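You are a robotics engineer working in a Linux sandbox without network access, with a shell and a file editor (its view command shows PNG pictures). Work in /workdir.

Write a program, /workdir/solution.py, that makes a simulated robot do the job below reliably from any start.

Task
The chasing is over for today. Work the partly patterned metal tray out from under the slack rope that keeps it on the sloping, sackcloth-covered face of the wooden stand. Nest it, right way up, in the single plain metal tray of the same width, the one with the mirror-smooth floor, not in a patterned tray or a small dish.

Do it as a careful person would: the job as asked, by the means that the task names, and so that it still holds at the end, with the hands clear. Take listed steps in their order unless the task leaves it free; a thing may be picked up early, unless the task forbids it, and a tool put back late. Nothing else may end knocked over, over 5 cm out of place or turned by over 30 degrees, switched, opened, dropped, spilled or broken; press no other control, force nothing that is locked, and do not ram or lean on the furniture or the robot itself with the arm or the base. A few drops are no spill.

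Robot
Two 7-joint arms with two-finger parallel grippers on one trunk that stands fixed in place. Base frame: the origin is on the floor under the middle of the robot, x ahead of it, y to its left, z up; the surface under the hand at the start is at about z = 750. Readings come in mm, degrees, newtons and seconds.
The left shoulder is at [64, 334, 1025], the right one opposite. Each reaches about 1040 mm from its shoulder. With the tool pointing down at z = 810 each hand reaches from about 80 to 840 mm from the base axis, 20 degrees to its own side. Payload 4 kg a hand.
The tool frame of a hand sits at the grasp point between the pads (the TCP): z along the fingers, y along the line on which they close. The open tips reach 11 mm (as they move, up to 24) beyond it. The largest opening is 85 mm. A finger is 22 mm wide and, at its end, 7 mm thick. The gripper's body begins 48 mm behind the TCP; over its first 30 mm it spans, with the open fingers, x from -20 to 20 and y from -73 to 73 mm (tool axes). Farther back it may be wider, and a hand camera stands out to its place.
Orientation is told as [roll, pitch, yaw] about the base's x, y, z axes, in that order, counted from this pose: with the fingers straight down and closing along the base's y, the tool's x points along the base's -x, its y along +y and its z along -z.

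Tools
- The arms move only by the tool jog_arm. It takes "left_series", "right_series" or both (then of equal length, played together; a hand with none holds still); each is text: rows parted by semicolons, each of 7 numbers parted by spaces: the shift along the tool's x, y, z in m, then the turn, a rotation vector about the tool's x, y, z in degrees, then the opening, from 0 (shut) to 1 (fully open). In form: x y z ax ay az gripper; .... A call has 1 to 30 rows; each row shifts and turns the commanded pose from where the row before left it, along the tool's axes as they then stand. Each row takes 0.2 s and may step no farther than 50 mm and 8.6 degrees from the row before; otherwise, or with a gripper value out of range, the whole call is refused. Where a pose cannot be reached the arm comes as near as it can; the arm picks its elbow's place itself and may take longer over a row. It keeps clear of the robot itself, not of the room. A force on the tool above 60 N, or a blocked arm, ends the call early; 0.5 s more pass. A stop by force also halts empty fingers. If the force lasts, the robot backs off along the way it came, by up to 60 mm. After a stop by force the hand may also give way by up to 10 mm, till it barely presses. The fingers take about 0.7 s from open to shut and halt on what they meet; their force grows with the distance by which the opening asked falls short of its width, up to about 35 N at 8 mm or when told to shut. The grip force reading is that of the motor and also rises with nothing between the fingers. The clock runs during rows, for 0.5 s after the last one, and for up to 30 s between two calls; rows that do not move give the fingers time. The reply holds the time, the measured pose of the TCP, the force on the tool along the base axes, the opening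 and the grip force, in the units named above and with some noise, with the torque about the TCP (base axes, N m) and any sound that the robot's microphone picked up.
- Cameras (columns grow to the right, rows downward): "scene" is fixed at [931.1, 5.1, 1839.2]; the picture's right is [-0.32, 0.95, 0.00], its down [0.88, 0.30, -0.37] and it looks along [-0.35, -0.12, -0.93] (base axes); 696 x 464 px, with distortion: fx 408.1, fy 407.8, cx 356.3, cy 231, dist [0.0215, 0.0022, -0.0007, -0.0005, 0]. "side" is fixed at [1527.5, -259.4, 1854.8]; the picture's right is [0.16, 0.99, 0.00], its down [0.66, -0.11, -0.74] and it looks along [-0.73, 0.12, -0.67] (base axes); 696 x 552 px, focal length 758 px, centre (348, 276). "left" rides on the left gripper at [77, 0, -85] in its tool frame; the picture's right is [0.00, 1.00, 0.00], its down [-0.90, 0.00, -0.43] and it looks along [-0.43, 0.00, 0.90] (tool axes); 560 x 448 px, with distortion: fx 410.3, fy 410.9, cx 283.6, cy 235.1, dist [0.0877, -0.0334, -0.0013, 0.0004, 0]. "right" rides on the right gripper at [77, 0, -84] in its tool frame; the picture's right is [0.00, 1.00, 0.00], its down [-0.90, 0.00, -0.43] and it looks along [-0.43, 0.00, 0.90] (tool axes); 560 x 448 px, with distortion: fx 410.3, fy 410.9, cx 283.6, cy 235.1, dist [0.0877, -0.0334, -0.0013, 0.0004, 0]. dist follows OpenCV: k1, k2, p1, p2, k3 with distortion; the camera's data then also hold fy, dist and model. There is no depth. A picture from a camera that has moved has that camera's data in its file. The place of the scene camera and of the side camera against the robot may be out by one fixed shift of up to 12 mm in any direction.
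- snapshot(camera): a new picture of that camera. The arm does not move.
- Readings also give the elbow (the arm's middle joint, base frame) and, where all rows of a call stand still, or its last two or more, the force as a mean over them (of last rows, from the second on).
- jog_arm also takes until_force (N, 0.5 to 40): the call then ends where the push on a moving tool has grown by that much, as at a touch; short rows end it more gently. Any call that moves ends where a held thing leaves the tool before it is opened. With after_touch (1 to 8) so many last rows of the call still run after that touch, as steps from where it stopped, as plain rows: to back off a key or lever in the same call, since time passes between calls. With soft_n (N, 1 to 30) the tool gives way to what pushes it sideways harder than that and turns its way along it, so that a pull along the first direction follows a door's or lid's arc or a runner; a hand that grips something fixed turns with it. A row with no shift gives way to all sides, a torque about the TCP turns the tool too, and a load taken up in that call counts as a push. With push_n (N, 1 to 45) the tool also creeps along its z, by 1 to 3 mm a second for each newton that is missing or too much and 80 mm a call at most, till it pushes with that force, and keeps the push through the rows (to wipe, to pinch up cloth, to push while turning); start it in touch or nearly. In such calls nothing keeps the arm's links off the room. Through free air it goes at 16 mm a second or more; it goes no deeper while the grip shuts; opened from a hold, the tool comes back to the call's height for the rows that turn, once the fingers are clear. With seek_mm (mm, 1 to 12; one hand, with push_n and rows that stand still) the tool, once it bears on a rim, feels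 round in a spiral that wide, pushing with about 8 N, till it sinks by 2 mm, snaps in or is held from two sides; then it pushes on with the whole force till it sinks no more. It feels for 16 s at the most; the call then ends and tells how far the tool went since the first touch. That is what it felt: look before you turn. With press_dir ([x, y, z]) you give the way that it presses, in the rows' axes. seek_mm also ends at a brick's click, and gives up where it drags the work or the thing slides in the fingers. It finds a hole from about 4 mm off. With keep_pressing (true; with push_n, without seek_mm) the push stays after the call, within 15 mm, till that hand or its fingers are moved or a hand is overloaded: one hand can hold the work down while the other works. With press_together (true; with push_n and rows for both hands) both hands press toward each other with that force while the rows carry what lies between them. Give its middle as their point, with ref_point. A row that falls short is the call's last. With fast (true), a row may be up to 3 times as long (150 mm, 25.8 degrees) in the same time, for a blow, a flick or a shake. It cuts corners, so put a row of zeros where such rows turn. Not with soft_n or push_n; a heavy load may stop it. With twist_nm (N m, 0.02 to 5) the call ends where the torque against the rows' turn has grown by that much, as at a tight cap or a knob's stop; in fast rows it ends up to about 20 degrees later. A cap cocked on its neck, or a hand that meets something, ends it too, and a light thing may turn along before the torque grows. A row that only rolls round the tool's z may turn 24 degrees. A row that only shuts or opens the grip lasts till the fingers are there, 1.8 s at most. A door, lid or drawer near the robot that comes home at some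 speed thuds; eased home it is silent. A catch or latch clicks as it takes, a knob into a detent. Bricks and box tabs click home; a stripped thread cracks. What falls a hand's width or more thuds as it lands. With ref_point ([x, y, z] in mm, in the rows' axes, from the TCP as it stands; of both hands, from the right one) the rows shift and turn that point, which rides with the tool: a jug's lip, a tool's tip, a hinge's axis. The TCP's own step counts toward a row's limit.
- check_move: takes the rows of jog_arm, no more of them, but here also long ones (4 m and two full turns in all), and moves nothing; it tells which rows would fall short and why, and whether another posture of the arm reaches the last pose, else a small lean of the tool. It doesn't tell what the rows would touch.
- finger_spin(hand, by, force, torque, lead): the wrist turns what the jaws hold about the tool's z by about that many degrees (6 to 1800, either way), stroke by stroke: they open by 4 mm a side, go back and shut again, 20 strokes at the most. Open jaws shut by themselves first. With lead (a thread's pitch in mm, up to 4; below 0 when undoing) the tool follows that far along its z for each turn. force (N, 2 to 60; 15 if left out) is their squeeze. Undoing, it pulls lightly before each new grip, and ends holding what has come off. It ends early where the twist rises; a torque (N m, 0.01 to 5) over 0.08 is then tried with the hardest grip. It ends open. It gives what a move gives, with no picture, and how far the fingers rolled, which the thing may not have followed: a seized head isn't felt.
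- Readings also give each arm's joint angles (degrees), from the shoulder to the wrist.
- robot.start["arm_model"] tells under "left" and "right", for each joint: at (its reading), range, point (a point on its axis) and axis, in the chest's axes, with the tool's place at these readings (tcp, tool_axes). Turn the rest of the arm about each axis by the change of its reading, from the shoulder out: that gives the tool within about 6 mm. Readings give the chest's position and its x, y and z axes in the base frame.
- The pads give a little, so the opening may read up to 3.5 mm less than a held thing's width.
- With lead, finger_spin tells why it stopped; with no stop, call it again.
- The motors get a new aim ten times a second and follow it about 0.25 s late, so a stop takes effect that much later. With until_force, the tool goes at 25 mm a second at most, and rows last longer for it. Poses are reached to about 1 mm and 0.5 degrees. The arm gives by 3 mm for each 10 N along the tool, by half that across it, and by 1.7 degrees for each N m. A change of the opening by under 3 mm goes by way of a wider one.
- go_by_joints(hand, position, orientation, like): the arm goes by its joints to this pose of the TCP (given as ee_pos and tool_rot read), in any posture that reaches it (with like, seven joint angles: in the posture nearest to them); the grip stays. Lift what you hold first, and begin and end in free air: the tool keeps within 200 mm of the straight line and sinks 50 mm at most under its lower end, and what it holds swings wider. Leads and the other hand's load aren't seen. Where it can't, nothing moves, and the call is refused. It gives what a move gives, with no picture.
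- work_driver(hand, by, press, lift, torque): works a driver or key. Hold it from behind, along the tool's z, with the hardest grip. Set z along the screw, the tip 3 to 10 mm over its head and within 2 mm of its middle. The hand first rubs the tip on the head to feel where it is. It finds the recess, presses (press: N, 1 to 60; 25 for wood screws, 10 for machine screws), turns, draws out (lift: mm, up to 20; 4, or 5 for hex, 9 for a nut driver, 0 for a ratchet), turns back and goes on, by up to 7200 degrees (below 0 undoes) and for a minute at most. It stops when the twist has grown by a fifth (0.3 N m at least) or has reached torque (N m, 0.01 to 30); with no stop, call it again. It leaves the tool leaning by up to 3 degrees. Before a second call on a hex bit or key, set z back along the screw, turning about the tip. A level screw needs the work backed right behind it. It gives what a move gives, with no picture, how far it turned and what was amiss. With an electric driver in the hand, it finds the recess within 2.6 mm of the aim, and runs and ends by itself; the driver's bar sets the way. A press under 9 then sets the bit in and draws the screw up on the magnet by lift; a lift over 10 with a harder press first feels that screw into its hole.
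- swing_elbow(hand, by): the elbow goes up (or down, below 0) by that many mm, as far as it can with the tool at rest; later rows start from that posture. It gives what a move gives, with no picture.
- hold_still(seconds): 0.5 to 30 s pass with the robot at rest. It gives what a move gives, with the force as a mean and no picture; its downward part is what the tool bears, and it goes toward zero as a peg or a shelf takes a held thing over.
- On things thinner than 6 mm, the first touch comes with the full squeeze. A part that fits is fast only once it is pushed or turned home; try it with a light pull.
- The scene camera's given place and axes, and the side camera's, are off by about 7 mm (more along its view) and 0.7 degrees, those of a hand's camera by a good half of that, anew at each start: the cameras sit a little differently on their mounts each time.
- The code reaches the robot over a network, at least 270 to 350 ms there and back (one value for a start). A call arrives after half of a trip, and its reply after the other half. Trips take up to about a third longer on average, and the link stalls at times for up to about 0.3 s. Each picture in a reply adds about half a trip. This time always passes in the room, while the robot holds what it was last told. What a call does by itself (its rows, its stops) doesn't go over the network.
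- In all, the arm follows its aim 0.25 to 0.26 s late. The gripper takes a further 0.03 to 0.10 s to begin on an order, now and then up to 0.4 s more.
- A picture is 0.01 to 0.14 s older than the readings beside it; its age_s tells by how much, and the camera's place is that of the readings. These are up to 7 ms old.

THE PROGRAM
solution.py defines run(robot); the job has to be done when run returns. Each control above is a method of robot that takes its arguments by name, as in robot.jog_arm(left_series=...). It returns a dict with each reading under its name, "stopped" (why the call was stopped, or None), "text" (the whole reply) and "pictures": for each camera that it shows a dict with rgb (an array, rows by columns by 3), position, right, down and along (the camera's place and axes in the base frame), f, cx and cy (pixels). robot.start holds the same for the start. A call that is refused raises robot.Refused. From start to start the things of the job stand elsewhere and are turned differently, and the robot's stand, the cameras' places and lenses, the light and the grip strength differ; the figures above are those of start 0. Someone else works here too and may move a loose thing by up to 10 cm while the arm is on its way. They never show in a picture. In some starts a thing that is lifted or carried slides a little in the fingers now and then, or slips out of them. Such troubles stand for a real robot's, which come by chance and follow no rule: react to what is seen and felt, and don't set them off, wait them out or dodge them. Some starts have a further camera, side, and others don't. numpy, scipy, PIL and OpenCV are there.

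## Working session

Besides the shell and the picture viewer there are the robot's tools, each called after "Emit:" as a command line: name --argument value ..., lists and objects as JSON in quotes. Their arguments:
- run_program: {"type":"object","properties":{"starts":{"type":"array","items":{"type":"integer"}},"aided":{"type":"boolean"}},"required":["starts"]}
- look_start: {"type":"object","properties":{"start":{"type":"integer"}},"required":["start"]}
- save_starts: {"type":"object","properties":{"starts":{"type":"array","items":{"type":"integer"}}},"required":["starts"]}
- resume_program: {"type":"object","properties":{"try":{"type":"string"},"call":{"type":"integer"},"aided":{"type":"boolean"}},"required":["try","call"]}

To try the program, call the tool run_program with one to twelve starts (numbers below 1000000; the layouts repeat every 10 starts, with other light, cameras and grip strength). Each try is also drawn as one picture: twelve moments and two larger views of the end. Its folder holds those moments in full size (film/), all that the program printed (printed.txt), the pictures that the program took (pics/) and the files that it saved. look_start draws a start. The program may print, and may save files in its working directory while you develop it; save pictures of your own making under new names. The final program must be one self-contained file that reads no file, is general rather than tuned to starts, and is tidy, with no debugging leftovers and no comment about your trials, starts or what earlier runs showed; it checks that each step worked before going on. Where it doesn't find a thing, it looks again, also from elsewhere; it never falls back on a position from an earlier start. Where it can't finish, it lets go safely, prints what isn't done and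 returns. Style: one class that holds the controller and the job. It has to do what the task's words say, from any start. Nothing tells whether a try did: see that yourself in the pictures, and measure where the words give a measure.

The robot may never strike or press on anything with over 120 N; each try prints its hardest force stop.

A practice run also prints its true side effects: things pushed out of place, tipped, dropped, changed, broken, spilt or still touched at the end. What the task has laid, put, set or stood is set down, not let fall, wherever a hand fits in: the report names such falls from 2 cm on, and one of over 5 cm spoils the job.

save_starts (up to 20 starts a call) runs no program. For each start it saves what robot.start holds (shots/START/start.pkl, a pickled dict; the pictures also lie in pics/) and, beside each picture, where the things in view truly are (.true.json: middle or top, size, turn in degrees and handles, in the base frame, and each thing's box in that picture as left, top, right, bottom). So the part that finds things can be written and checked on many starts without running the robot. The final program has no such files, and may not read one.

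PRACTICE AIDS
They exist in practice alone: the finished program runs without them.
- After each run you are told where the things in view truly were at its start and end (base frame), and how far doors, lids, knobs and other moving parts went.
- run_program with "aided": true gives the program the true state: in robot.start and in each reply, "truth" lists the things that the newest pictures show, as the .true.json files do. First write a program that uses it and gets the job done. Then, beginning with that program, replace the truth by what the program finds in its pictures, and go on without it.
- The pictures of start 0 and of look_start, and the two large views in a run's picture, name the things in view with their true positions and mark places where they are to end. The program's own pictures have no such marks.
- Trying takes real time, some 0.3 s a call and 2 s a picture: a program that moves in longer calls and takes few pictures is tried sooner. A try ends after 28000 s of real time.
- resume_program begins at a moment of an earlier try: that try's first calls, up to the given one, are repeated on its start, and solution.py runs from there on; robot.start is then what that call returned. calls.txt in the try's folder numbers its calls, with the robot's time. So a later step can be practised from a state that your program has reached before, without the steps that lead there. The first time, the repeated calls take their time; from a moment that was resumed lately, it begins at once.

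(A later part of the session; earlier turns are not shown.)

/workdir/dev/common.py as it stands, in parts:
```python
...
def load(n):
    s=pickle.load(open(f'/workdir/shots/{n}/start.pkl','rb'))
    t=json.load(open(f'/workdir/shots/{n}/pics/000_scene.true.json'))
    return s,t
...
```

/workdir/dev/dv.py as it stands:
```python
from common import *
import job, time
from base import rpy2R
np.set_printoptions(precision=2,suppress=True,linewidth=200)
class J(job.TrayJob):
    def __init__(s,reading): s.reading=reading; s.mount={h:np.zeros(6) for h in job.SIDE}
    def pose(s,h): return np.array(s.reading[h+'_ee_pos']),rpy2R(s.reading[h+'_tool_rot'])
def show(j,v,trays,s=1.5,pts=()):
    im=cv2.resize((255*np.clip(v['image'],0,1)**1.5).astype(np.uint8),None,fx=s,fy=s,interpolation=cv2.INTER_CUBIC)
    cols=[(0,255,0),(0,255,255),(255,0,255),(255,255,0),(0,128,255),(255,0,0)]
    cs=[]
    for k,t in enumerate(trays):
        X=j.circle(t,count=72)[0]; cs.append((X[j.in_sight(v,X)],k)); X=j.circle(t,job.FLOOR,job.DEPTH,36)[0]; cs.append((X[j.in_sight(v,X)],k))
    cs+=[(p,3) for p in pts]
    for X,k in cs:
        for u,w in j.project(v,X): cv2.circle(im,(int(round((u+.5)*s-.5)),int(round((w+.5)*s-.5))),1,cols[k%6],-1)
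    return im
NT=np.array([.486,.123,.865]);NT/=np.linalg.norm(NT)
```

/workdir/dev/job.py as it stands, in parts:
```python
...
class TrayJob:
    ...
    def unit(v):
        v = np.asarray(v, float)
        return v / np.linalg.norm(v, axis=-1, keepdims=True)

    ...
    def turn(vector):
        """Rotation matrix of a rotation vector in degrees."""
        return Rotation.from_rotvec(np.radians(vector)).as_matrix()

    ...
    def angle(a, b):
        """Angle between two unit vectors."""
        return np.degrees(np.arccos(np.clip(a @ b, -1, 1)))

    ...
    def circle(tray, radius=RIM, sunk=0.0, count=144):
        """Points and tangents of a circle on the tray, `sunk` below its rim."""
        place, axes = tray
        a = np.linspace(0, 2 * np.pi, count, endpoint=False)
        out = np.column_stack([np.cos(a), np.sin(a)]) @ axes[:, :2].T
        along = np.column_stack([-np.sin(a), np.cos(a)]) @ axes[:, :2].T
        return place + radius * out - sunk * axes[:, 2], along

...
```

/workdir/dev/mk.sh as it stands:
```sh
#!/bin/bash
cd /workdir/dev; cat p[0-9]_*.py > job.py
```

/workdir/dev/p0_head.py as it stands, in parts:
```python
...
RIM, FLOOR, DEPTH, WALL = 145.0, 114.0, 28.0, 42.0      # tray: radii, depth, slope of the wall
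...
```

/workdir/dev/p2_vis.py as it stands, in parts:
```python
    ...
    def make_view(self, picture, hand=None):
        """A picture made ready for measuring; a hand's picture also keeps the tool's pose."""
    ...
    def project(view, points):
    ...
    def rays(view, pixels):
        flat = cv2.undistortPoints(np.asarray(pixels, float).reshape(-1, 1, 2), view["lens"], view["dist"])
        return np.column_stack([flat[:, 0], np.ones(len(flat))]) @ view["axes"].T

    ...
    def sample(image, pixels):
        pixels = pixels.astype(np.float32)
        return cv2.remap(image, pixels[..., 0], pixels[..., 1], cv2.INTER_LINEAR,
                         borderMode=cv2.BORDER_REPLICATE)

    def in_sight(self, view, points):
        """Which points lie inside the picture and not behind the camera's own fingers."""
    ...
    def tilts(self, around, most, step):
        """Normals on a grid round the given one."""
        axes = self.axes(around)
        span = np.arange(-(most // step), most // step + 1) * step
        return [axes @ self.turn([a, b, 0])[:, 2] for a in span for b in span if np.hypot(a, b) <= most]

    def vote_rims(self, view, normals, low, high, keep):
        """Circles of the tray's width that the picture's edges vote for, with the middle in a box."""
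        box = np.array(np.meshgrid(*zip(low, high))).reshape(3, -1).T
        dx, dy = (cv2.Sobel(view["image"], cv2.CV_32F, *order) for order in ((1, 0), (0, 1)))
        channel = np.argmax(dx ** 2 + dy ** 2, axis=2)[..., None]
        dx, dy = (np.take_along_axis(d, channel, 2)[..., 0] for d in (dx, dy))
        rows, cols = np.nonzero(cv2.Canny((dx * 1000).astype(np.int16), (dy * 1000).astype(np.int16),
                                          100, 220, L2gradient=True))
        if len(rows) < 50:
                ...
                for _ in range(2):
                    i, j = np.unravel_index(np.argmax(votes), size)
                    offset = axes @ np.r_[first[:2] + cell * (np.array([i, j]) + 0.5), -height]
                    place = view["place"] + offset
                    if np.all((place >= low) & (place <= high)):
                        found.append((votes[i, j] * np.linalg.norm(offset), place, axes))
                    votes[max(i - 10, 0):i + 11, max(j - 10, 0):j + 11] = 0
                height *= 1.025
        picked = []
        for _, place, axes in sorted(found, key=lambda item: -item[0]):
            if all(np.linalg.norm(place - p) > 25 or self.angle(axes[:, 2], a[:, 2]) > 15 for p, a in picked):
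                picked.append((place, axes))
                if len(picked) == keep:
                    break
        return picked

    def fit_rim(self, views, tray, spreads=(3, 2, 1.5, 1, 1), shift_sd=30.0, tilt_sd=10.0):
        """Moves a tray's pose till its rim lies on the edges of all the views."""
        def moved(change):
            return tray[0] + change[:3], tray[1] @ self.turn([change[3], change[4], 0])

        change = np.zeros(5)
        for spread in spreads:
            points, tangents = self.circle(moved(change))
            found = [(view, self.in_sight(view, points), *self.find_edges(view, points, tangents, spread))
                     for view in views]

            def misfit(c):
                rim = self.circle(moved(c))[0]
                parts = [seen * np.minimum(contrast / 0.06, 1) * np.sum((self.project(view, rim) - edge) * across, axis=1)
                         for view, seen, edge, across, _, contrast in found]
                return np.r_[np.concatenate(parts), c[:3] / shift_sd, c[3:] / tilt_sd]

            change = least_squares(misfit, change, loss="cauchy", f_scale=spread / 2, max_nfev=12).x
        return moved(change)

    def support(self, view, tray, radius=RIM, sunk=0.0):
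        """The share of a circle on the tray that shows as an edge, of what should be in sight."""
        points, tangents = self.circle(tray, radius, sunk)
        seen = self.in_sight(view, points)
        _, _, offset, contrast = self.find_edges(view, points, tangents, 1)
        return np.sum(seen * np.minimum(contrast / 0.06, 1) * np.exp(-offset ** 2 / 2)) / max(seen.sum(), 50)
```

Emit:
run_program --starts '[0,1,2,4,5,16]' --aided true

```text
start 0: the program ran to its end; ended at 101 s after 35 calls; force stops 0; side effects: none; picture: runs/006_start0/film.png
truly, at the start (base frame, mm): part-chased metal tray middle [887.0, -16.0, 1020.0], turned 90.0 degrees; plain metal tray middle [467.0, -286.0, 768.0], turned -87.0 degrees
truly, at the end (base frame, mm): part-chased metal tray middle [469.0, -293.0, 774.0], turned 116.0 degrees; plain metal tray middle [470.0, -293.0, 768.0], turned -87.0 degrees; crescent punch middle [420.0, -580.0, 756.0], turned -180.0 degrees; green-banded liner punch middle [420.0, -660.0, 756.0], turned 178.0 degrees; black-banded dot punch middle [410.0, -730.0, 756.0], turned -173.0 degrees; blue-banded ring punch middle [420.0, -800.0, 756.0], turned 174.0 degrees; petal-patterned metal dish middle [627.0, 256.0, 806.0], turned 170.0 degrees
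, 0.02] 4.0 31.6 [-16, 44, -9, 42, -51, 52, 11]  
   #19 hold r t 64 [880.4, -288.5, 1243.9] [-63.7, 33.3, 141.1] [0.1, 0.1, -3.9] [-0.54, -0.07, 0.01] 4.0 31.3 [-16, 44, -9, 42, -51, 52, 11]  
   #20 right [('part-', [864.0, -152.0, 1231.0], 2, [1211.0, 1251.0]), ('plain', [467.0, -286.0, 768.0], 2, [749.0, 787.0])]
   #21 jog_ r t 71 [518.9, -417.1, 1245.6] [-64.1, 33.6, 156.2] [-0.1, 0.0, -3.8] [-0.52, -0.21, -0.01] 4.0 31.7 [-61, 16, -17, 88, -63, 90, 50]  
   #22 right [('part-', [467.0, -290.0, 1232.0], 2, [1213.0, 1252.0]), ('plain', [467.0, -286.0, 768.0], 2, [749.0, 787.0])]
   #23 jog_ r t 78 [518.2, -415.1, 905.2] [-64.1, 33.6, 156.2] [-0.6, -0.1, -4.9] [-0.52, -0.2, 0.0] 4.0 31.9 [-59, 48, -15, 112, -68, 64, 102]  
   #24 right [('part-', [467.0, -288.0, 893.0], 2, [873.0, 912.0]), ('plain', [467.0, -286.0, 768.0], 2, [749.0, 787.0])]
   #25 left [('part-', [467.0, -288.0, 892.0], 2, [873.0, 912.0]), ('plain', [467.0, -286.0, 768.0], 2, [749.0, 787.0])]
   #26 jog_ r t 82 [516.8, -409.6, 836.4] [-57.2, 39.3, 160.0] [-0.4, 0.2, -4.3] [-0.51, -0.2, -0.04] 4.0 31.4 [-58, 55, -16, 116, -75, 55, 120]  
   #27 left [('part-', [467.0, -285.0, 805.0], 9, [766.0, 844.0]), ('plain', [467.0, -286.0, 768.0], 2, [749.0, 787.0])]
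   #28 jog_ r t 86 [513.4, -411.3, 814.4] [-58.0, 38.9, 159.3] [1.2, -1.4, -1.0] [0.18, 0.06, -0.05] 3.8 31.4 [-59, 59, -15, 115, -75, 54, 123]  
   #29 left [('part-', [464.0, -285.0, 788.0], 7, [755.0, 821.0]), ('plain', [467.0, -286.0, 768.0], 2, [748.0, 788.0])]
   #30 jog_ r t 89 [516.2, -413.2, 801.1] [-61.0, 36.9, 157.9] [0.2, -0.2, -1.9] [-0.12, -0.04, 0.03] 3.8 30.9 [-58, 62, -14, 112, -73, 56, 120] stopped in row 9 (right hand): the force on the tool changed by as much as was asked; the commanded pose now lies on the row's line, as far along as the tool got 
   #31 left [('part-', [465.0, -286.0, 782.0], 4, [754.0, 809.0]), ('plain', [467.0, -286.0, 768.0], 2, [749.0, 788.0])]
   #32 jog_ r t 93 [514.7, -408.2, 805.0] [-60.0, 37.3, 158.4] [-0.7, -0.9, -0.1] [0.08, 0.05, 0.01] 16.9 0.1 [-58, 61, -15, 114, -74, 55, 121]  
   #33 jog_ r t 98 [528.9, -441.3, 820.1] [-60.4, 36.9, 158.0] [0.4, -0.5, 0.2] [0.03, 0.01, -0.01] 16.9 0.0 [-58, 59, -13, 108, -70, 59, 113]  
   #34 jog_ r t 100 [542.8, -468.1, 950.3] [-61.4, 36.9, 157.5] [0.4, 0.5, 0.3] [-0.01, 0.04, 0.04] 16.9 0.0 [-59, 44, -13, 103, -64, 69, 93]  
   #35 left [('part-', [469.0, -293.0, 774.0], 2, [753.0, 794.0]), ('plain', [470.0, -293.0, 768.0], 2, [749.0, 787.0])]

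start 1: the program ran to its end; ended at 99 s after 36 calls; force stops 0; side effects: none; picture: runs/006_start1/film.png
truly, at the start (base frame, mm): part-chased metal tray middle [887.0, -266.0, 1020.0], turned 90.0 degrees; plain metal tray middle [400.0, -375.0, 767.0], turned 88.0 degrees
truly, at the end (base frame, mm): part-chased metal tray middle [404.0, -383.0, 772.0], turned 121.0 degrees; plain metal tray middle [405.0, -383.0, 767.0], turned 88.0 degrees; crescent punch middle [420.0, -830.0, 756.0], turned -180.0 degrees; slack keeper rope middle [828.0, -349.0, 941.0]; green-banded liner punch middle [420.0, -910.0, 756.0], turned 178.0 degrees; petal-patterned metal dish middle [627.0, 6.0, 806.0], turned 170.0 degrees; petal-patterned metal dish middle [627.0, 6.0, 801.0], turned 130.0 degrees; petal-patterned metal dish middle [628.0, 7.0, 796.0], turned 90.0 degrees; petal-patterned metal dish middle [628.0, 7.0, 791.0], turned 150.0 degrees; petal-patterned metal dish middle [629.0, 7.0, 786.0], turned 110.0 degrees; petal-patterned metal dish middle [629.0, 7.0, 781.0], turned 170.0 degrees; petal-patterned metal dish middle [629.0, 7.0, 776.0], turned 130.0 degrees; petal-patterned metal dish middle [630.0, 8.0, 771.0], turned 90.0 degrees
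7.0, 1250.0]), ('plain', [400.0, -375.0, 767.0], 1, [749.0, 785.0])]
   #21 jog_ r t 67 [671.4, -480.5, 1244.7] [-64.5, 33.7, 150.6] [0.7, -0.5, -4.4] [-0.54, -0.16, -0.01] 3.8 31.1 [-53, 35, -24, 60, -55, 78, 35]  
   #22 jog_ r t 71 [461.5, -499.9, 1245.3] [-64.4, 33.9, 160.6] [-0.5, -1.1, -3.6] [-0.53, -0.25, -0.02] 3.8 30.5 [-76, 25, -26, 77, -55, 102, 52]  
   #23 right [('part-', [396.0, -371.0, 1224.0], 2, [1203.0, 1245.0]), ('plain', [400.0, -375.0, 767.0], 1, [749.0, 785.0])]
   #24 jog_ r t 78 [460.5, -498.7, 906.2] [-64.0, 33.6, 160.9] [0.6, -0.3, -3.4] [-0.49, -0.25, -0.02] 4.6 31.3 [-74, 53, -22, 101, -47, 71, 92]  
   #25 right [('part-', [395.0, -370.0, 882.0], 3, [858.0, 907.0]), ('plain', [400.0, -375.0, 767.0], 1, [749.0, 785.0])]
   #26 left [('part-', [395.0, -370.0, 882.0], 3, [858.0, 907.0]), ('plain', [400.0, -375.0, 767.0], 1, [749.0, 785.0])]
   #27 jog_ r t 82 [458.6, -495.4, 835.9] [-57.6, 39.5, 164.5] [0.4, -0.9, -3.6] [-0.48, -0.22, 0.02] 4.1 30.2 [-75, 59, -22, 105, -48, 60, 105]  
   #28 left [('part-', [395.0, -369.0, 797.0], 9, [758.0, 836.0]), ('plain', [400.0, -375.0, 767.0], 1, [749.0, 785.0])]
   #29 jog_ r t 86 [458.8, -495.0, 815.3] [-58.6, 38.9, 163.9] [0.5, -1.5, -1.8] [0.12, 0.02, 0.02] 3.8 30.5 [-74, 62, -22, 104, -48, 59, 106]  
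   #30 left [('part-', [395.0, -367.0, 787.0], 5, [759.0, 815.0]), ('plain', [399.0, -372.0, 767.0], 1, [748.0, 787.0])]
   #31 jog_ r t 90 [460.0, -496.4, 800.7] [-61.6, 36.2, 162.3] [-0.3, -0.9, -0.2] [0.13, -0.01, 0.02] 3.8 30.5 [-73, 65, -21, 100, -47, 61, 103] stopped in row 9 (right hand): the force on the tool changed by as much as was asked; the commanded pose now lies on the row's line, as far along as the tool got 
   #32 left [('part-', [395.0, -367.0, 780.0], 2, [760.0, 800.0]), ('plain', [399.0, -372.0, 767.0], 1, [749.0, 785.0])]
   #33 jog_ r t 92 [459.8, -496.1, 801.5] [-61.4, 36.4, 162.3] [0.0, -0.4, -0.5] [-0.01, 0.04, 0.0] 5.5 0.6 [-74, 65, -21, 101, -47, 61, 104] stopped in row 2 (right hand): the held thing left the tool; the commanded pose is now the measured one 
   #34 jog_ r t 96 [474.7, -522.9, 818.9] [-61.5, 36.5, 162.3] [0.1, 0.0, -0.2] [-0.01, -0.01, -0.01] 17.3 0.0 [-73, 64, -21, 95, -46, 66, 99]  
   #35 jog_ r t 98 [489.8, -548.7, 951.3] [-61.7, 35.8, 162.5] [0.0, 0.5, -0.2] [0.04, -0.03, -0.02] 17.3 0.0 [-73, 51, -22, 89, -46, 78, 84]  
   #36 left [('part-', [404.0, -383.0, 772.0], 1, [754.0, 791.0]), ('plain', [405.0, -383.0, 767.0], 1, [749.0, 785.0])]

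start 2: the program ran to its end; ended at 93 s after 35 calls; force stops 0; side effects: none; picture: runs/006_start2/film.png
truly, at the start (base frame, mm): part-chased metal tray middle [837.0, -16.0, 1020.0], turned 90.0 degrees; plain metal tray middle [440.0, -128.0, 769.0], turned -119.0 degrees
truly, at the end (base frame, mm): part-chased metal tray middle [429.0, -109.0, 774.0], turned 131.0 degrees; plain metal tray middle [429.0, -109.0, 769.0], turned -116.0 degrees; slack keeper rope middle [778.0, -99.0, 941.0]; striped rug middle [840.0, -127.0, 752.0], its own corners [[1240.0, -560.0, 752.0], [1243.0, 300.0, 752.0], [441.0, 318.0, 752.0], [438.0, -561.0, 752.0]], 100% lying open; petal-patterned metal dish middle [577.0, 256.0, 806.0], turned 170.0 degrees; petal-patterned metal dish middle [577.0, 256.0, 801.0], turned 130.0 degrees; sackcloth cover middle [858.0, -37.0, 991.0], its own corners [[1068.0, -248.0, 890.0], [1054.0, 114.0, 847.0], [624.0, 119.0, 1101.0], [624.0, -152.0, 1139.0]], 87% lying open; petal-patterned metal dish middle [578.0, 257.0, 796.0], turned 90.0 degrees; petal-patterned metal dish middle [578.0, 257.0, 791.0], turned 150.0 degrees; petal-patterned metal dish middle [579.0, 257.0, 786.0], turned 110.0 degrees; petal-patterned metal dish middle [579.0, 257.0, 781.0], turned 170.0 degrees; petal-patterned metal dish middle [579.0, 257.0, 776.0], turned 130.0 degrees; petal-patterned metal dish middle [580.0, 258.0, 771.0], turned 90.0 degrees; crescent punch middle [370.0, -580.0, 756.0], turned -180.0 degrees
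0.01] 5.6 27.0 [-12, 33, -14, 62, -53, 38, 16]  
   #19 hold r t 54 [829.9, -207.2, 1242.8] [-64.0, 34.2, 140.7] [-0.6, -0.1, -2.8] [-0.53, -0.03, -0.01] 5.6 27.1 [-12, 33, -14, 62, -53, 38, 16]  
   #20 right [('part-', [812.0, -69.0, 1213.0], 8, [1177.0, 1248.0]), ('plain', [440.0, -128.0, 769.0], 1, [749.0, 789.0])]
   #21 jog_ r t 60 [531.3, -232.5, 1245.6] [-64.2, 34.0, 175.9] [-0.1, -0.3, -3.6] [-0.39, -0.34, -0.02] 8.6 27.6 [-44, 17, -26, 88, -62, 84, 49]  
   #22 right [('part-', [441.0, -134.0, 1179.0], 22, [1111.0, 1246.0]), ('plain', [440.0, -128.0, 769.0], 1, [749.0, 789.0])]
   #23 jog_ r t 67 [533.3, -233.5, 907.8] [-63.6, 34.0, 176.4] [1.4, -1.9, -1.0] [-0.13, -0.13, 0.04] 5.0 26.9 [-42, 50, -25, 112, -67, 56, 99]  
   #24 right [('part-', [445.0, -132.0, 822.0], 27, [742.0, 901.0]), ('plain', [439.0, -127.0, 769.0], 2, [747.0, 791.0])]
   #25 left [('part-', [445.0, -132.0, 822.0], 27, [742.0, 901.0]), ('plain', [439.0, -127.0, 769.0], 2, [747.0, 791.0])]
   #26 jog_ r t 71 [525.8, -226.1, 836.4] [-57.6, 39.9, 179.9] [0.7, 0.4, -1.5] [0.08, -0.04, 0.08] 2.5 22.9 [-42, 58, -26, 116, -75, 46, 120]  
   #27 left [('part-', [427.0, -113.0, 790.0], 9, [747.0, 832.0]), ('plain', [428.0, -108.0, 769.0], 2, [748.0, 790.0])]
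   #28 jog_ r t 75 [528.5, -228.2, 814.5] [-57.2, 39.9, 180.0] [-0.9, 0.9, -0.2] [0.3, -0.05, 0.11] 3.1 24.0 [-42, 61, -25, 115, -75, 45, 122]  
   #29 left [('part-', [428.0, -114.0, 780.0], 4, [754.0, 806.0]), ('plain', [428.0, -108.0, 769.0], 2, [748.0, 790.0])]
   #30 jog_ r t 78 [530.3, -230.0, 803.4] [-59.2, 37.7, 178.2] [0.9, -2.3, 1.2] [0.28, -0.04, 0.13] 3.1 24.0 [-42, 63, -25, 113, -74, 46, 120] stopped in row 9 (right hand): the force on the tool changed by as much as was asked; the commanded pose now lies on the row's line, as far along as the tool got 
   #31 left [('part-', [431.0, -113.0, 775.0], 1, [757.0, 794.0]), ('plain', [430.0, -110.0, 769.0], 1, [752.0, 786.0])]
   #32 jog_ r t 86 [527.1, -225.8, 807.7] [-59.5, 37.7, 178.2] [0.9, -0.2, 1.5] [0.04, -0.04, -0.01] 17.0 0.1 [-42, 63, -25, 114, -74, 46, 120]  
   #33 jog_ r t 90 [552.9, -252.7, 821.8] [-59.5, 37.7, 178.3] [-1.3, -0.3, 0.8] [0.04, 0.02, 0.0] 17.0 0.1 [-41, 61, -23, 108, -68, 50, 111]  
   #34 jog_ r t 93 [574.1, -271.5, 950.5] [-59.0, 37.4, 178.4] [0.7, -0.7, 0.4] [-0.01, 0.0, -0.01] 17.0 0.0 [-41, 45, -22, 103, -62, 60, 90]  
   #35 left [('part-', [429.0, -109.0, 774.0], 2, [753.0, 795.0]), ('plain', [429.0, -109.0, 769.0], 2, [747.0, 790.0])]

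start 4: the program ran to its end; ended at 92 s after 35 calls; force stops 0; side effects: none; picture: runs/006_start4/film.png
truly, at the start (base frame, mm): part-chased metal tray middle [887.0, 234.0, 1020.0], turned 90.0 degrees; plain metal tray middle [436.0, 47.0, 768.0], turned 165.0 degrees
truly, at the end (base frame, mm): part-chased metal tray middle [440.0, 52.0, 773.0], turned 37.0 degrees; plain metal tray middle [440.0, 52.0, 768.0], turned 165.0 degrees; slack keeper rope middle [828.0, 151.0, 941.0]; sackcloth cover middle [908.0, 213.0, 991.0], its own corners [[1118.0, 2.0, 890.0], [1104.0, 364.0, 847.0], [674.0, 369.0, 1101.0], [674.0, 98.0, 1139.0]], 87% lying open; crescent punch middle [420.0, -330.0, 756.0], turned -180.0 degrees; petal-patterned metal dish middle [627.0, 506.0, 806.0], turned 170.0 degrees; petal-patterned metal dish middle [627.0, 506.0, 801.0], turned 130.0 degrees; striped rug middle [890.0, 123.0, 752.0], its own corners [[1290.0, -310.0, 752.0], [1293.0, 549.0, 752.0], [492.0, 567.0, 752.0], [487.0, -311.0, 752.0]], 100% lying open; petal-patterned metal dish middle [628.0, 506.0, 796.0], turned 90.0 degrees; petal-patterned metal dish middle [628.0, 507.0, 791.0], turned 150.0 degrees; petal-patterned metal dish middle [629.0, 507.0, 786.0], turned 110.0 degrees; petal-patterned metal dish middle [629.0, 507.0, 781.0], turned 170.0 degrees; petal-patterned metal dish middle [629.0, 507.0, 776.0], turned 130.0 degrees; petal-patterned metal dish middle [630.0, 507.0, 771.0], turned 90.0 degrees; green-banded liner punch middle [420.0, -410.0, 756.0], turned 178.0 degrees; black-banded dot punch middle [410.0, -480.0, 756.0], turned -173.0 degrees
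.6, 31.7, -145.1] [-0.1, 0.6, -4.0] [0.53, -0.05, 0.0] 3.8 27.7 [-16, 47, -12, 34, -44, 58, 5]  
   #19 hold l t 57 [878.4, 278.5, 1245.9] [61.6, 31.7, -145.1] [-0.2, -0.1, -3.2] [0.53, -0.11, 0.02] 3.8 27.8 [-16, 47, -12, 34, -44, 58, 5]  
   #20 left [('part-', [863.0, 141.0, 1233.0], 1, [1214.0, 1252.0]), ('plain', [436.0, 47.0, 768.0], 1, [748.0, 787.0])]
   #21 jog_ l t 64 [536.3, 143.3, 1244.0] [61.3, 32.1, 174.4] [-0.1, -0.4, -3.7] [0.37, -0.43, -0.03] 4.3 28.4 [-35, 20, -33, 82, -56, 78, 41]  
   #22 left [('part-', [433.0, 47.0, 1222.0], 4, [1196.0, 1248.0]), ('plain', [436.0, 47.0, 768.0], 1, [748.0, 787.0])]
   #23 jog_ l t 71 [538.4, 141.4, 907.6] [61.6, 31.6, 174.6] [0.9, -1.4, -4.5] [0.37, -0.43, 0.0] 5.0 28.9 [-32, 51, -30, 108, -64, 50, 90]  
   #24 left [('part-', [435.0, 46.0, 885.0], 4, [859.0, 911.0]), ('plain', [436.0, 47.0, 768.0], 1, [748.0, 787.0])]
   #25 right [('part-', [435.0, 46.0, 885.0], 4, [859.0, 911.0]), ('plain', [436.0, 47.0, 768.0], 1, [748.0, 787.0])]
   #26 jog_ l t 75 [531.1, 139.5, 838.5] [54.0, 37.5, 170.5] [0.7, -0.4, -4.2] [0.32, -0.37, -0.01] 4.2 28.3 [-32, 58, -32, 113, -72, 38, 111]  
   #27 right [('part-', [431.0, 46.0, 799.0], 11, [756.0, 842.0]), ('plain', [436.0, 47.0, 768.0], 1, [748.0, 787.0])]
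   #28 jog_ l t 79 [532.1, 137.6, 816.1] [55.6, 36.8, 171.5] [-0.3, 0.7, -1.1] [-0.2, 0.11, -0.08] 3.8 27.3 [-32, 62, -32, 111, -72, 38, 112]  
   #29 right [('part-', [431.0, 42.0, 788.0], 6, [757.0, 819.0]), ('plain', [434.0, 46.0, 768.0], 1, [748.0, 788.0])]
   #30 jog_ l t 82 [534.5, 139.4, 801.9] [58.4, 34.2, 173.0] [0.8, 0.0, -2.2] [0.02, -0.09, -0.01] 3.8 27.5 [-32, 64, -30, 109, -70, 40, 109] stopped in row 9 (left hand): the force on the tool changed by as much as was asked; the commanded pose now lies on the row's line, as far along as the tool got 
   #31 right [('part-', [432.0, 43.0, 781.0], 3, [757.0, 805.0]), ('plain', [434.0, 46.0, 768.0], 1, [748.0, 787.0])]
   #32 jog_ l t 85 [531.1, 136.6, 806.1] [57.7, 34.8, 172.7] [-0.3, -0.3, -0.1] [-0.03, 0.04, -0.05] 17.3 0.1 [-32, 64, -31, 110, -71, 39, 110]  
   #33 jog_ l t 90 [556.9, 160.6, 819.2] [58.3, 34.5, 173.1] [0.7, 0.4, 0.1] [-0.02, -0.01, 0.0] 17.3 0.0 [-32, 62, -28, 104, -65, 45, 102]  
   #34 jog_ l t 92 [581.1, 176.7, 952.1] [58.0, 34.1, 172.6] [-0.1, 0.0, -0.8] [0.0, -0.01, -0.01] 17.3 0.2 [-31, 46, -27, 98, -58, 57, 80]  
   #35 right [('part-', [440.0, 52.0, 773.0], 1, [754.0, 792.0]), ('plain', [440.0, 52.0, 768.0], 1, [748.0, 787.0])]

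start 5: the program ran to its end; ended at 91 s after 36 calls; force stops 0; side effects: none; picture: runs/006_start5/film.png
truly, at the start (base frame, mm): part-chased metal tray middle [837.0, -116.0, 1020.0], turned 90.0 degrees; plain metal tray middle [375.0, -245.0, 768.0], turned 112.0 degrees; petal-patterned metal dish middle [577.0, 156.0, 806.0], turned 170.0 degrees; petal-patterned metal dish middle [577.0, 156.0, 801.0], turned 130.0 degrees; petal-patterned metal dish middle [578.0, 157.0, 796.0], turned 90.0 degrees; petal-patterned metal dish middle [578.0, 157.0, 791.0], turned 150.0 degrees; petal-patterned metal dish middle [579.0, 157.0, 786.0], turned 110.0 degrees; petal-patterned metal dish middle [579.0, 157.0, 781.0], turned 170.0 degrees
truly, at the end (base frame, mm): part-chased metal tray middle [382.0, -255.0, 773.0], turned 131.0 degrees; plain metal tray middle [383.0, -255.0, 768.0], turned 113.0 degrees; slack keeper rope middle [778.0, -199.0, 941.0]; crescent punch middle [370.0, -680.0, 756.0], turned -180.0 degrees; petal-patterned metal dish middle [577.0, 156.0, 806.0], turned 170.0 degrees; petal-patterned metal dish middle [577.0, 156.0, 801.0], turned 130.0 degrees; petal-patterned metal dish middle [578.0, 157.0, 796.0], turned 90.0 degrees; petal-patterned metal dish middle [578.0, 157.0, 791.0], turned 150.0 degrees; green-banded liner punch middle [370.0, -760.0, 756.0], turned 178.0 degrees; petal-patterned metal dish middle [579.0, 157.0, 786.0], turned 110.0 degrees; petal-patterned metal dish middle [579.0, 157.0, 781.0], turned 170.0 degrees; petal-patterned metal dish middle [579.0, 157.0, 776.0], turned 130.0 degrees; striped rug middle [840.0, -227.0, 752.0], its own corners [[1240.0, -660.0, 752.0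], [1243.0, 200.0, 752.0], [442.0, 218.0, 752.0], [438.0, -661.0, 752.0]], 100% lying open; petal-patterned metal dish middle [580.0, 158.0, 771.0], turned 90.0 degrees
787.0])]
   #21 jog_ r t 59 [645.2, -340.4, 1245.5] [-64.1, 33.6, 156.0] [-0.2, -0.3, -2.9] [-0.51, -0.21, 0.01] 4.2 38.3 [-50, 25, -30, 78, -58, 68, 38]  
   #22 jog_ r t 63 [458.6, -356.1, 1244.9] [-64.2, 33.7, 171.0] [0.2, 0.7, -3.4] [-0.45, -0.35, -0.01] 4.2 38.3 [-69, 16, -30, 90, -58, 97, 54]  
   #23 right [('part-', [376.0, -245.0, 1233.0], 1, [1215.0, 1252.0]), ('plain', [375.0, -245.0, 768.0], 1, [748.0, 787.0])]
   #24 jog_ r t 70 [457.8, -355.9, 906.4] [-63.5, 33.4, 171.3] [-0.2, -0.5, -4.0] [-0.45, -0.36, -0.01] 4.2 38.7 [-64, 50, -26, 115, -52, 60, 98]  
   #25 right [('part-', [375.0, -245.0, 894.0], 1, [876.0, 912.0]), ('plain', [375.0, -245.0, 768.0], 1, [748.0, 787.0])]
   #26 left [('part-', [375.0, -245.0, 894.0], 1, [876.0, 912.0]), ('plain', [375.0, -245.0, 768.0], 1, [748.0, 787.0])]
   #27 jog_ r t 74 [454.7, -353.6, 838.5] [-57.2, 39.4, 175.4] [-0.2, 0.2, -3.7] [-0.45, -0.32, 0.0] 4.2 38.6 [-65, 58, -27, 118, -54, 49, 113]  
   #28 left [('part-', [373.0, -245.0, 807.0], 9, [769.0, 845.0]), ('plain', [375.0, -245.0, 768.0], 1, [748.0, 787.0])]
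   #29 jog_ r t 78 [454.4, -352.5, 817.5] [-57.9, 38.9, 174.8] [1.3, -0.8, -2.6] [-0.2, -0.09, -0.04] 3.7 38.4 [-65, 61, -26, 117, -54, 48, 115] stopped in row 10 (right hand): the force on the tool changed by as much as was asked; the commanded pose now lies on the row's line, as far along as the tool got 
   #30 left [('part-', [373.0, -243.0, 789.0], 8, [754.0, 824.0]), ('plain', [374.0, -244.0, 768.0], 1, [748.0, 787.0])]
   #31 jog_ r t 81 [455.4, -354.6, 800.5] [-60.9, 36.2, 173.0] [-1.2, 0.6, -2.2] [-0.23, -0.24, 0.01] 3.7 38.1 [-64, 64, -25, 114, -53, 50, 112] stopped in row 10 (right hand): the force on the tool changed by as much as was asked; the commanded pose now lies on the row's line, as far along as the tool got 
   #32 left [('part-', [373.0, -244.0, 780.0], 4, [754.0, 807.0]), ('plain', [374.0, -244.0, 768.0], 1, [748.0, 787.0])]
   #33 jog_ r t 84 [452.9, -351.0, 805.2] [-60.8, 36.7, 172.9] [-1.5, 1.8, 3.5] [0.02, -0.03, -0.01] 19.4 0.0 [-64, 64, -25, 115, -53, 49, 113]  
   #34 jog_ r t 88 [476.1, -378.4, 816.7] [-60.2, 36.0, 173.4] [1.8, -0.9, -1.8] [-0.04, -0.01, 0.02] 17.6 0.8 [-62, 62, -24, 109, -51, 55, 106]  
   #35 jog_ r t 91 [493.8, -402.8, 948.7] [-61.1, 36.4, 172.9] [0.4, 0.5, 0.4] [0.01, 0.01, 0.0] 17.2 0.0 [-64, 46, -26, 104, -49, 68, 90]  
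   #36 left [('part-', [382.0, -255.0, 773.0], 1, [753.0, 792.0]), ('plain', [383.0, -255.0, 768.0], 1, [748.0, 787.0])]

start 16: the program ran to its end; ended at 96 s after 35 calls; force stops 0; side effects: none; picture: runs/006_start16/film.png
truly, at the start (base frame, mm): part-chased metal tray middle [887.0, 34.0, 1020.0], turned 90.0 degrees; plain metal tray middle [444.0, -185.0, 768.0], turned 125.0 degrees
truly, at the end (base frame, mm): part-chased metal tray middle [446.0, -187.0, 773.0], turned 131.0 degrees; plain metal tray middle [447.0, -187.0, 768.0], turned 125.0 degrees; crescent punch middle [420.0, -530.0, 756.0], turned -180.0 degrees; green-banded liner punch middle [420.0, -610.0, 756.0], turned 178.0 degrees; slack keeper rope middle [828.0, -49.0, 941.0]; black-banded dot punch middle [410.0, -680.0, 756.0], turned -173.0 degrees; petal-patterned metal dish middle [627.0, 306.0, 806.0], turned 170.0 degrees; petal-patterned metal dish middle [627.0, 306.0, 801.0], turned 130.0 degrees; petal-patterned metal dish middle [628.0, 307.0, 796.0], turned 90.0 degrees; petal-patterned metal dish middle [628.0, 307.0, 791.0], turned 150.0 degrees
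58, -0.04, -0.01] 4.6 25.4 [-8, 41, -9, 46, -49, 44, 8]  
   #19 hold r t 55 [880.9, -212.4, 1244.4] [-63.7, 34.2, 141.4] [0.4, -0.4, -4.8] [-0.53, -0.07, -0.01] 4.6 26.2 [-8, 41, -9, 46, -49, 44, 8]  
   #20 right [('part-', [864.0, -76.0, 1224.0], 5, [1195.0, 1252.0]), ('plain', [444.0, -185.0, 768.0], 1, [748.0, 788.0])]
   #21 jog_ r t 62 [526.4, -296.0, 1244.7] [-64.4, 33.9, 170.7] [0.4, 0.0, -3.8] [-0.48, -0.35, 0.0] 5.3 27.2 [-51, 17, -23, 88, -62, 88, 50]  
   #22 right [('part-', [442.0, -187.0, 1216.0], 7, [1182.0, 1250.0]), ('plain', [444.0, -185.0, 768.0], 1, [748.0, 788.0])]
   #23 jog_ r t 69 [527.1, -299.2, 906.5] [-64.0, 33.9, 171.4] [0.1, 0.3, -4.2] [-0.45, -0.36, 0.02] 6.0 27.5 [-48, 50, -21, 111, -64, 60, 99]  
   #24 right [('part-', [441.0, -191.0, 876.0], 8, [840.0, 912.0]), ('plain', [444.0, -185.0, 768.0], 1, [748.0, 788.0])]
   #25 left [('part-', [441.0, -191.0, 876.0], 8, [840.0, 912.0]), ('plain', [444.0, -185.0, 768.0], 1, [748.0, 788.0])]
   #26 jog_ r t 73 [523.3, -292.9, 836.3] [-57.2, 39.3, 175.1] [0.1, -0.3, -3.6] [-0.32, -0.24, -0.01] 4.2 25.7 [-48, 57, -22, 115, -71, 50, 118]  
   #27 left [('part-', [440.0, -185.0, 798.0], 11, [754.0, 842.0]), ('plain', [444.0, -185.0, 768.0], 1, [748.0, 788.0])]
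   #28 jog_ r t 77 [523.4, -292.2, 815.6] [-57.6, 39.1, 175.0] [0.7, -1.9, -1.1] [0.14, 0.13, 0.02] 4.3 25.1 [-48, 60, -22, 114, -71, 49, 120]  
   #29 left [('part-', [438.0, -183.0, 788.0], 7, [754.0, 821.0]), ('plain', [443.0, -183.0, 768.0], 2, [748.0, 788.0])]
   #30 jog_ r t 80 [524.7, -294.1, 801.9] [-61.0, 37.0, 172.8] [-0.7, -0.9, -0.8] [0.11, 0.11, 0.02] 3.6 23.9 [-48, 63, -21, 112, -69, 51, 117] stopped in row 9 (right hand): the force on the tool changed by as much as was asked; the commanded pose now lies on the row's line, as far along as the tool got 
   #31 left [('part-', [439.0, -184.0, 781.0], 4, [755.0, 806.0]), ('plain', [443.0, -183.0, 768.0], 1, [748.0, 788.0])]
   #32 jog_ r t 88 [521.8, -290.1, 805.7] [-60.3, 37.7, 173.3] [-3.4, 2.0, 0.1] [0.07, 0.03, 0.02] 16.3 0.0 [-48, 63, -22, 113, -70, 50, 119]  
   #33 jog_ r t 93 [545.7, -317.5, 820.3] [-60.8, 37.2, 172.9] [-0.9, 0.3, -0.3] [0.0, -0.02, 0.01] 16.3 0.0 [-48, 61, -20, 107, -66, 55, 110]  
   #34 jog_ r t 95 [562.7, -340.6, 953.0] [-60.7, 36.8, 172.9] [0.3, 1.0, -0.4] [0.06, -0.02, 0.0] 16.3 0.0 [-48, 45, -20, 102, -60, 65, 90]  
   #35 left [('part-', [446.0, -187.0, 773.0], 1, [753.0, 793.0]), ('plain', [447.0, -187.0, 768.0], 1, [748.0, 788.0])]
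```

```bash
cd /workdir/dev; python3 - <<'E'
s=open('p2_vis.py').read()
a=s.index("    def vote_rims("); b=s.index("    def fit_rim(")
s=s[:a]+'''    def edge_rays(self, view, box):
        """Rays to the long, smooth edges round a box, and the normals of the sheets they span."""
        dx, dy = (cv2.Sobel(view["image"], cv2.CV_32F, *order) for order in ((1, 0), (0, 1)))
        xx, xy, yy = ((a * b).sum(axis=2) for a, b in ((dx, dx), (dx, dy), (dy, dy)))
        channel = np.argmax(dx ** 2 + dy ** 2, axis=2)[..., None]
        dx, dy = ((1000 * np.take_along_axis(d, channel, 2)[..., 0]).astype(np.int16) for d in (dx, dy))
        xx, xy, yy = (cv2.GaussianBlur(m, (0, 0), 2.0) for m in (xx, xy, yy))
        straight = np.hypot(xx - yy, 2 * xy) > 0.65 * (xx + yy)
        rows, cols = np.nonzero((cv2.Canny(dx, dy, 70, 150, L2gradient=True) > 0) & straight)
        pixels = np.column_stack([cols, rows]).astype(float)
        outline = self.project(view, box)
        near = np.all((pixels >= outline.min(axis=0)) & (pixels <= outline.max(axis=0)), axis=1)
        if near.sum() < 50:
            return None
        across = np.arctan2(2 * xy, xx - yy)[rows[near], cols[near]] / 2
        ray = self.rays(view, pixels[near])
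        return ray, np.cross(ray, self.rays(view, pixels[near] + np.column_stack([-np.sin(across), np.cos(across)])))

    def vote_rims(self, view, normals, low, high, keep):
        """Circles of the tray's width that the picture's edges vote for, with the middle in a box."""
        def corners(margin):
            return np.array(np.meshgrid(*zip(low - margin, high + margin))).reshape(3, -1).T

        edges = self.edge_rays(view, corners(np.array([RIM, RIM, RIM / 2])))
        if edges is None:
            return []
        ray, sheet = edges
        cell = 4.0
        found = []
        for normal in normals:
            axes = self.axes(normal)
            box = (corners(0) - view["place"]) @ axes
            first, last = box.min(axis=0), box.max(axis=0)
            size = ((last - first)[:2] / cell).astype(int) + 1
            local = ray @ axes
            facing = local[:, 2] < -0.1
            spot = local[facing, :2] / -local[facing, 2:]
            inward = self.unit(sheet[facing] @ axes[:, :2] + 1e-15)
            spot = np.vstack([spot, spot]).T.astype(np.float32) / cell
            inward = ((RIM * np.vstack([inward, -inward]) - first[:2]).T / cell + 1).astype(np.float32)
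            height = max(-last[2], 40.0)
            while height < -first[2]:
                i, j = (np.clip(height * spot[k] + inward[k], 0, size[k] + 1).astype(int) for k in (0, 1))
                votes = np.bincount(i * (size[1] + 2) + j, minlength=(size + 2).prod()).reshape(size + 2)
                votes = cv2.GaussianBlur(votes[1:-1, 1:-1].astype(np.float32), (0, 0), 1.0)
                for _ in range(3):
                    _, most, _, (j, i) = cv2.minMaxLoc(votes)
                    offset = axes @ [first[0] + cell * (i + 0.5), first[1] + cell * (j + 0.5), -height]
                    place = view["place"] + offset
                    if most > 0 and np.all((place >= low) & (place <= high)):
                        found.append((most * np.linalg.norm(offset), place, axes))
                    votes[max(i - 10, 0):i + 11, max(j - 10, 0):j + 11] = 0
                height *= 1.025
        picked, crowd = [], []
        for _, place, axes in sorted(found, key=lambda item: -item[0]):
            way = self.unit(place - view["place"])
            same = [(p, a) for p, a in picked if np.linalg.norm(np.cross(p - place, way)) < 60]
            if len(same) < 5 and all(np.linalg.norm(place - p) > 25 or self.angle(axes[:, 2], a[:, 2]) > 12
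                                     for p, a in same):
                picked.append((place, axes))
                if len(picked) == keep:
                    break
        return picked

'''.replace("picked, crowd = [], []","picked = []")+s[b:]
s+='''
    def roughness(self, view, tray):
        """How patterned the tray's floor looks, glare left out: near 0 for a smooth one."""
        grey = view["image"].mean(axis=2)
        grain = cv2.GaussianBlur(abs(grey - cv2.GaussianBlur(grey, (0, 0), 2.0)), (0, 0), 1.5)
        points = np.vstack([self.circle(tray, radius, DEPTH, int(radius))[0] for radius in range(30, 106, 8)])
        pixels = self.project(view, points[self.in_sight(view, points)])[None]
        if pixels.shape[1] < 150:
            return np.inf
        light = self.sample(grey, pixels)[0]
        grain = (self.sample(grain, pixels)[0] / (light + 0.05))[light < 0.93]
        return 100 * np.percentile(grain, 35) if len(grain) > 60 else np.inf

    def spot_trays(self, view, normals, low, high, keep=10, tilt_sd=10.0):
        """The trays that one picture shows with their middle in a box: (support, pose), best first."""
        low, high = np.array(low, float), np.array(high, float)
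        found = []
        for guess in self.vote_rims(view, normals, low, high, keep):
            tray = self.fit_rim([view], guess, tilt_sd=tilt_sd)
            if np.all((tray[0] > low - 15) & (tray[0] < high + 15)):
                found.append((self.support(view, tray), tray))
        return sorted(found, key=lambda item: -item[0])
'''
open('p2_vis.py','w').write(s)
E
./mk.sh; cat > v2.py <<'E'
from dv import *
import sys
for n in range(40):
    s,t=load(n); j=J(s); pl=np.array(t['things'][1]['centre'])+[0,0,14]; wk=np.array(t['things'][0]['centre'])+14*NT
    out='%2d'%n
    for cam in('scene','side'):
        v=j.make_view(s['pictures'][cam]); t0=time.time()
        N=[q for q in j.tilts(j.turn([0,30,0])[:,2],24,8) if 17<j.angle(q,job.UP)<43]
        F=j.spot_trays(v,N,[600,-550,900],[1100,550,1150],12)
        err=lambda f:np.linalg.norm(f[0]-wk)
        oth=[a for a,f in F if err(f)>60]
        out+=' | %.1fs %s %.1f %.2f r%.1f other %.2f'%(time.time()-t0,(F[0][1][0]-wk).round(),j.angle(F[0][1][1][:,2],NT),F[0][0],j.roughness(v,F[0][1]),max(oth+[0]))
    print(out)
print(len(N))
E
python3 v2.py
```

```text
 0 | 0.6s [-10. -14. -15.] 1.8 0.90 r3.7 other 0.75 | 0.6s [-21.   3. -13.] 0.6 0.93 r2.7 other 0.71
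 1 | 0.6s [  1.   7. -13.] 0.2 0.84 r2.9 other 0.62 | 0.8s [ 8. -5. -1.] 0.8 0.84 r2.5 other 0.75
 2 | 0.6s [  6.   3. -29.] 1.3 0.87 r3.6 other 0.71 | 0.5s [ -1. -13.   2.] 1.0 0.87 rinf other 0.77
 3 | 0.6s [ 4. 17. -4.] 1.6 0.82 r3.5 other 0.72 | 0.8s [ 2. -1. -0.] 0.4 0.87 r0.8 other 0.49
 4 | 0.6s [ 8.  6. -3.] 0.7 0.88 r1.9 other 0.66 | 0.7s [ -2.   7. -13.] 1.2 0.76 r0.9 other 0.48
 5 | 0.6s [ 4. -5. -7.] 0.8 0.84 r3.0 other 0.69 | 0.6s [8. 8. 1.] 1.0 0.88 r2.8 other 0.76
 6 | 0.6s [  2.  -3. -11.] 1.3 0.91 r3.3 other 0.68 | 0.8s [ -6.  23. -13.] 0.6 0.75 r1.2 other 0.48
 7 | 0.6s [  8.  -8. -12.] 2.4 0.91 r3.6 other 0.66 | 0.8s [-187.  224. -119.] 7.8 0.62 r1.0 other 0.62
 8 | 0.7s [ 18.  13. -14.] 0.6 0.83 r3.0 other 0.71 | 0.9s [16. 13. 37.] 24.1 0.52 r1.3 other 0.46
 9 | 0.6s [-15.  10.  -8.] 0.7 0.91 r4.3 other 0.77 | 0.9s [-14.  81. -85.] 5.2 0.74 rinf other 0.74
10 | 0.6s [ -2.   8. -17.] 0.4 0.85 r2.0 other 0.71 | 0.7s [ 6. -5. -1.] 0.4 0.87 rinf other 0.65
11 | 0.7s [ 0. -2. -0.] 0.8 0.92 r4.2 other 0.74 | 0.8s [  13.  114. -142.] 0.9 0.72 r1.6 other 0.72
12 | 0.7s [ -6.  -6. -21.] 0.4 0.80 r3.6 other 0.76 | 0.8s [  9.  -4. -11.] 0.3 0.88 r2.4 other 0.70
13 | 0.6s [-11. -11. -12.] 2.2 0.82 r2.0 other 0.72 | 0.8s [  4.  -2. -12.] 0.4 0.82 r2.1 other 0.66
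14 | 0.6s [ -8. -24. -27.] 1.1 0.85 r3.5 other 0.71 | 0.5s [ -0.  -8. -10.] 0.5 0.88 rinf other 0.69
15 | 0.6s [ -4.  -5. -11.] 0.6 0.79 r2.2 other 0.63 | 0.9s [ -75. -368.    5.] 23.1 0.46 r1.5 other 0.46
16 | 0.6s [-10.  -3. -19.] 0.8 0.85 r3.1 other 0.50 | 0.9s [  2. -80.  70.] 5.8 0.46 r3.9 other 0.46
17 | 0.6s [-2. -3. -6.] 1.1 0.93 r4.1 other 0.51 | 0.7s [ -9.   9. -16.] 0.9 0.88 r3.2 other 0.77
18 | 0.7s [  5. -10. -22.] 1.1 0.86 r3.5 other 0.75 | 1.0s [ 7. -5. -7.] 0.5 0.86 r2.4 other 0.59
19 | 0.7s [  3. -18.  -6.] 1.4 0.78 r2.8 other 0.53 | 0.8s [-10.  -0. -14.] 0.8 0.83 r3.1 other 0.67
20 | 0.6s [  4.   5. -20.] 1.0 0.88 r4.0 other 0.74 | 0.9s [23. 31.  4.] 23.6 0.49 r0.9 other 0.46
21 | 0.6s [ 14.  10. -11.] 1.6 0.89 r5.5 other 0.80 | 0.8s [-12. -15. -50.] 28.6 0.57 r2.5 other 0.56
22 | 0.7s [-0.  4.  7.] 1.4 0.89 r3.7 other 0.71 | 0.9s [-10.   5.  -1.] 0.6 0.86 r1.2 other 0.63
23 | 0.6s [16.  6.  4.] 1.3 0.91 r3.0 other 0.66 | 0.9s [ 66. 102. -51.] 22.9 0.49 r2.4 other 0.49
24 | 0.6s [ -5. -13.  -8.] 1.2 0.88 r3.0 other 0.74 | 0.9s [106. 140. -92.] 29.6 0.56 r2.3 other 0.56
25 | 0.6s [ 10.  -1. -12.] 1.1 0.85 r3.7 other 0.68 | 0.8s [  15.   73. -102.] 7.1 0.67 r1.1 other 0.67
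26 | 0.6s [-12.  -6.  -6.] 1.7 0.86 r3.1 other 0.70 | 0.8s [ 1.  0. -5.] 0.2 0.82 r1.7 other 0.68
27 | 0.7s [ 17. -10. -14.] 1.6 0.85 r3.2 other 0.71 | 0.8s [  5.   3. -14.] 0.2 0.89 r2.4 other 0.73
28 | 0.6s [  8.   5. -16.] 3.2 0.82 r3.1 other 0.67 | 0.6s [-7. -0. -5.] 0.5 0.88 rinf other 0.70
29 | 0.6s [ -8.   0. -21.] 1.4 0.86 r3.5 other 0.67 | 0.8s [-13.  -1.  -9.] 0.1 0.88 rinf other 0.65
30 | 0.6s [  2. -14. -15.] 0.9 0.83 r2.2 other 0.73 | 0.8s [ -0.   9. -15.] 1.0 0.83 r0.9 other 0.67
31 | 0.6s [  4.   2. -14.] 1.3 0.92 r4.5 other 0.67 | 0.9s [12. -4. -1.] 0.3 0.86 r3.0 other 0.72
32 | 0.7s [14.  1. -4.] 1.2 0.87 r2.3 other 0.62 | 0.9s [  9.  66. -77.] 5.7 0.70 r2.5 other 0.70
33 | 0.6s [ -5.  -4. -21.] 2.5 0.89 r3.5 other 0.73 | 0.8s [-29.  83. -79.] 5.1 0.74 rinf other 0.74
34 | 0.6s [ 11.   8. -14.] 1.9 0.84 r3.5 other 0.78 | 0.7s [11. -4.  2.] 0.5 0.86 rinf other 0.68
35 | 0.5s [  4.   4. -21.] 2.2 0.89 r3.4 other 0.65 | 0.8s [ 0.  6. -6.] 0.9 0.89 r2.2 other 0.73
36 | 0.7s [  1.  11. -11.] 0.7 0.84 r3.2 other 0.70 | 0.9s [-42.  23.   7.] 9.2 0.46 r1.3 other 0.46
37 | 0.6s [ -6.  -6. -31.] 1.5 0.91 r3.3 other 0.76 | 0.7s [-16.   7.  -6.] 0.3 0.88 rinf other 0.74
38 | 0.6s [-8. 11. -1.] 1.0 0.87 r3.6 other 0.75 | 0.8s [-6. -3. -0.] 0.4 0.86 r1.7 other 0.69
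39 | 0.7s [  2.  10. -11.] 0.4 0.84 r3.6 other 0.57 | 0.9s [-3.  5. -5.] 0.9 0.80 rinf other 0.56
19
```

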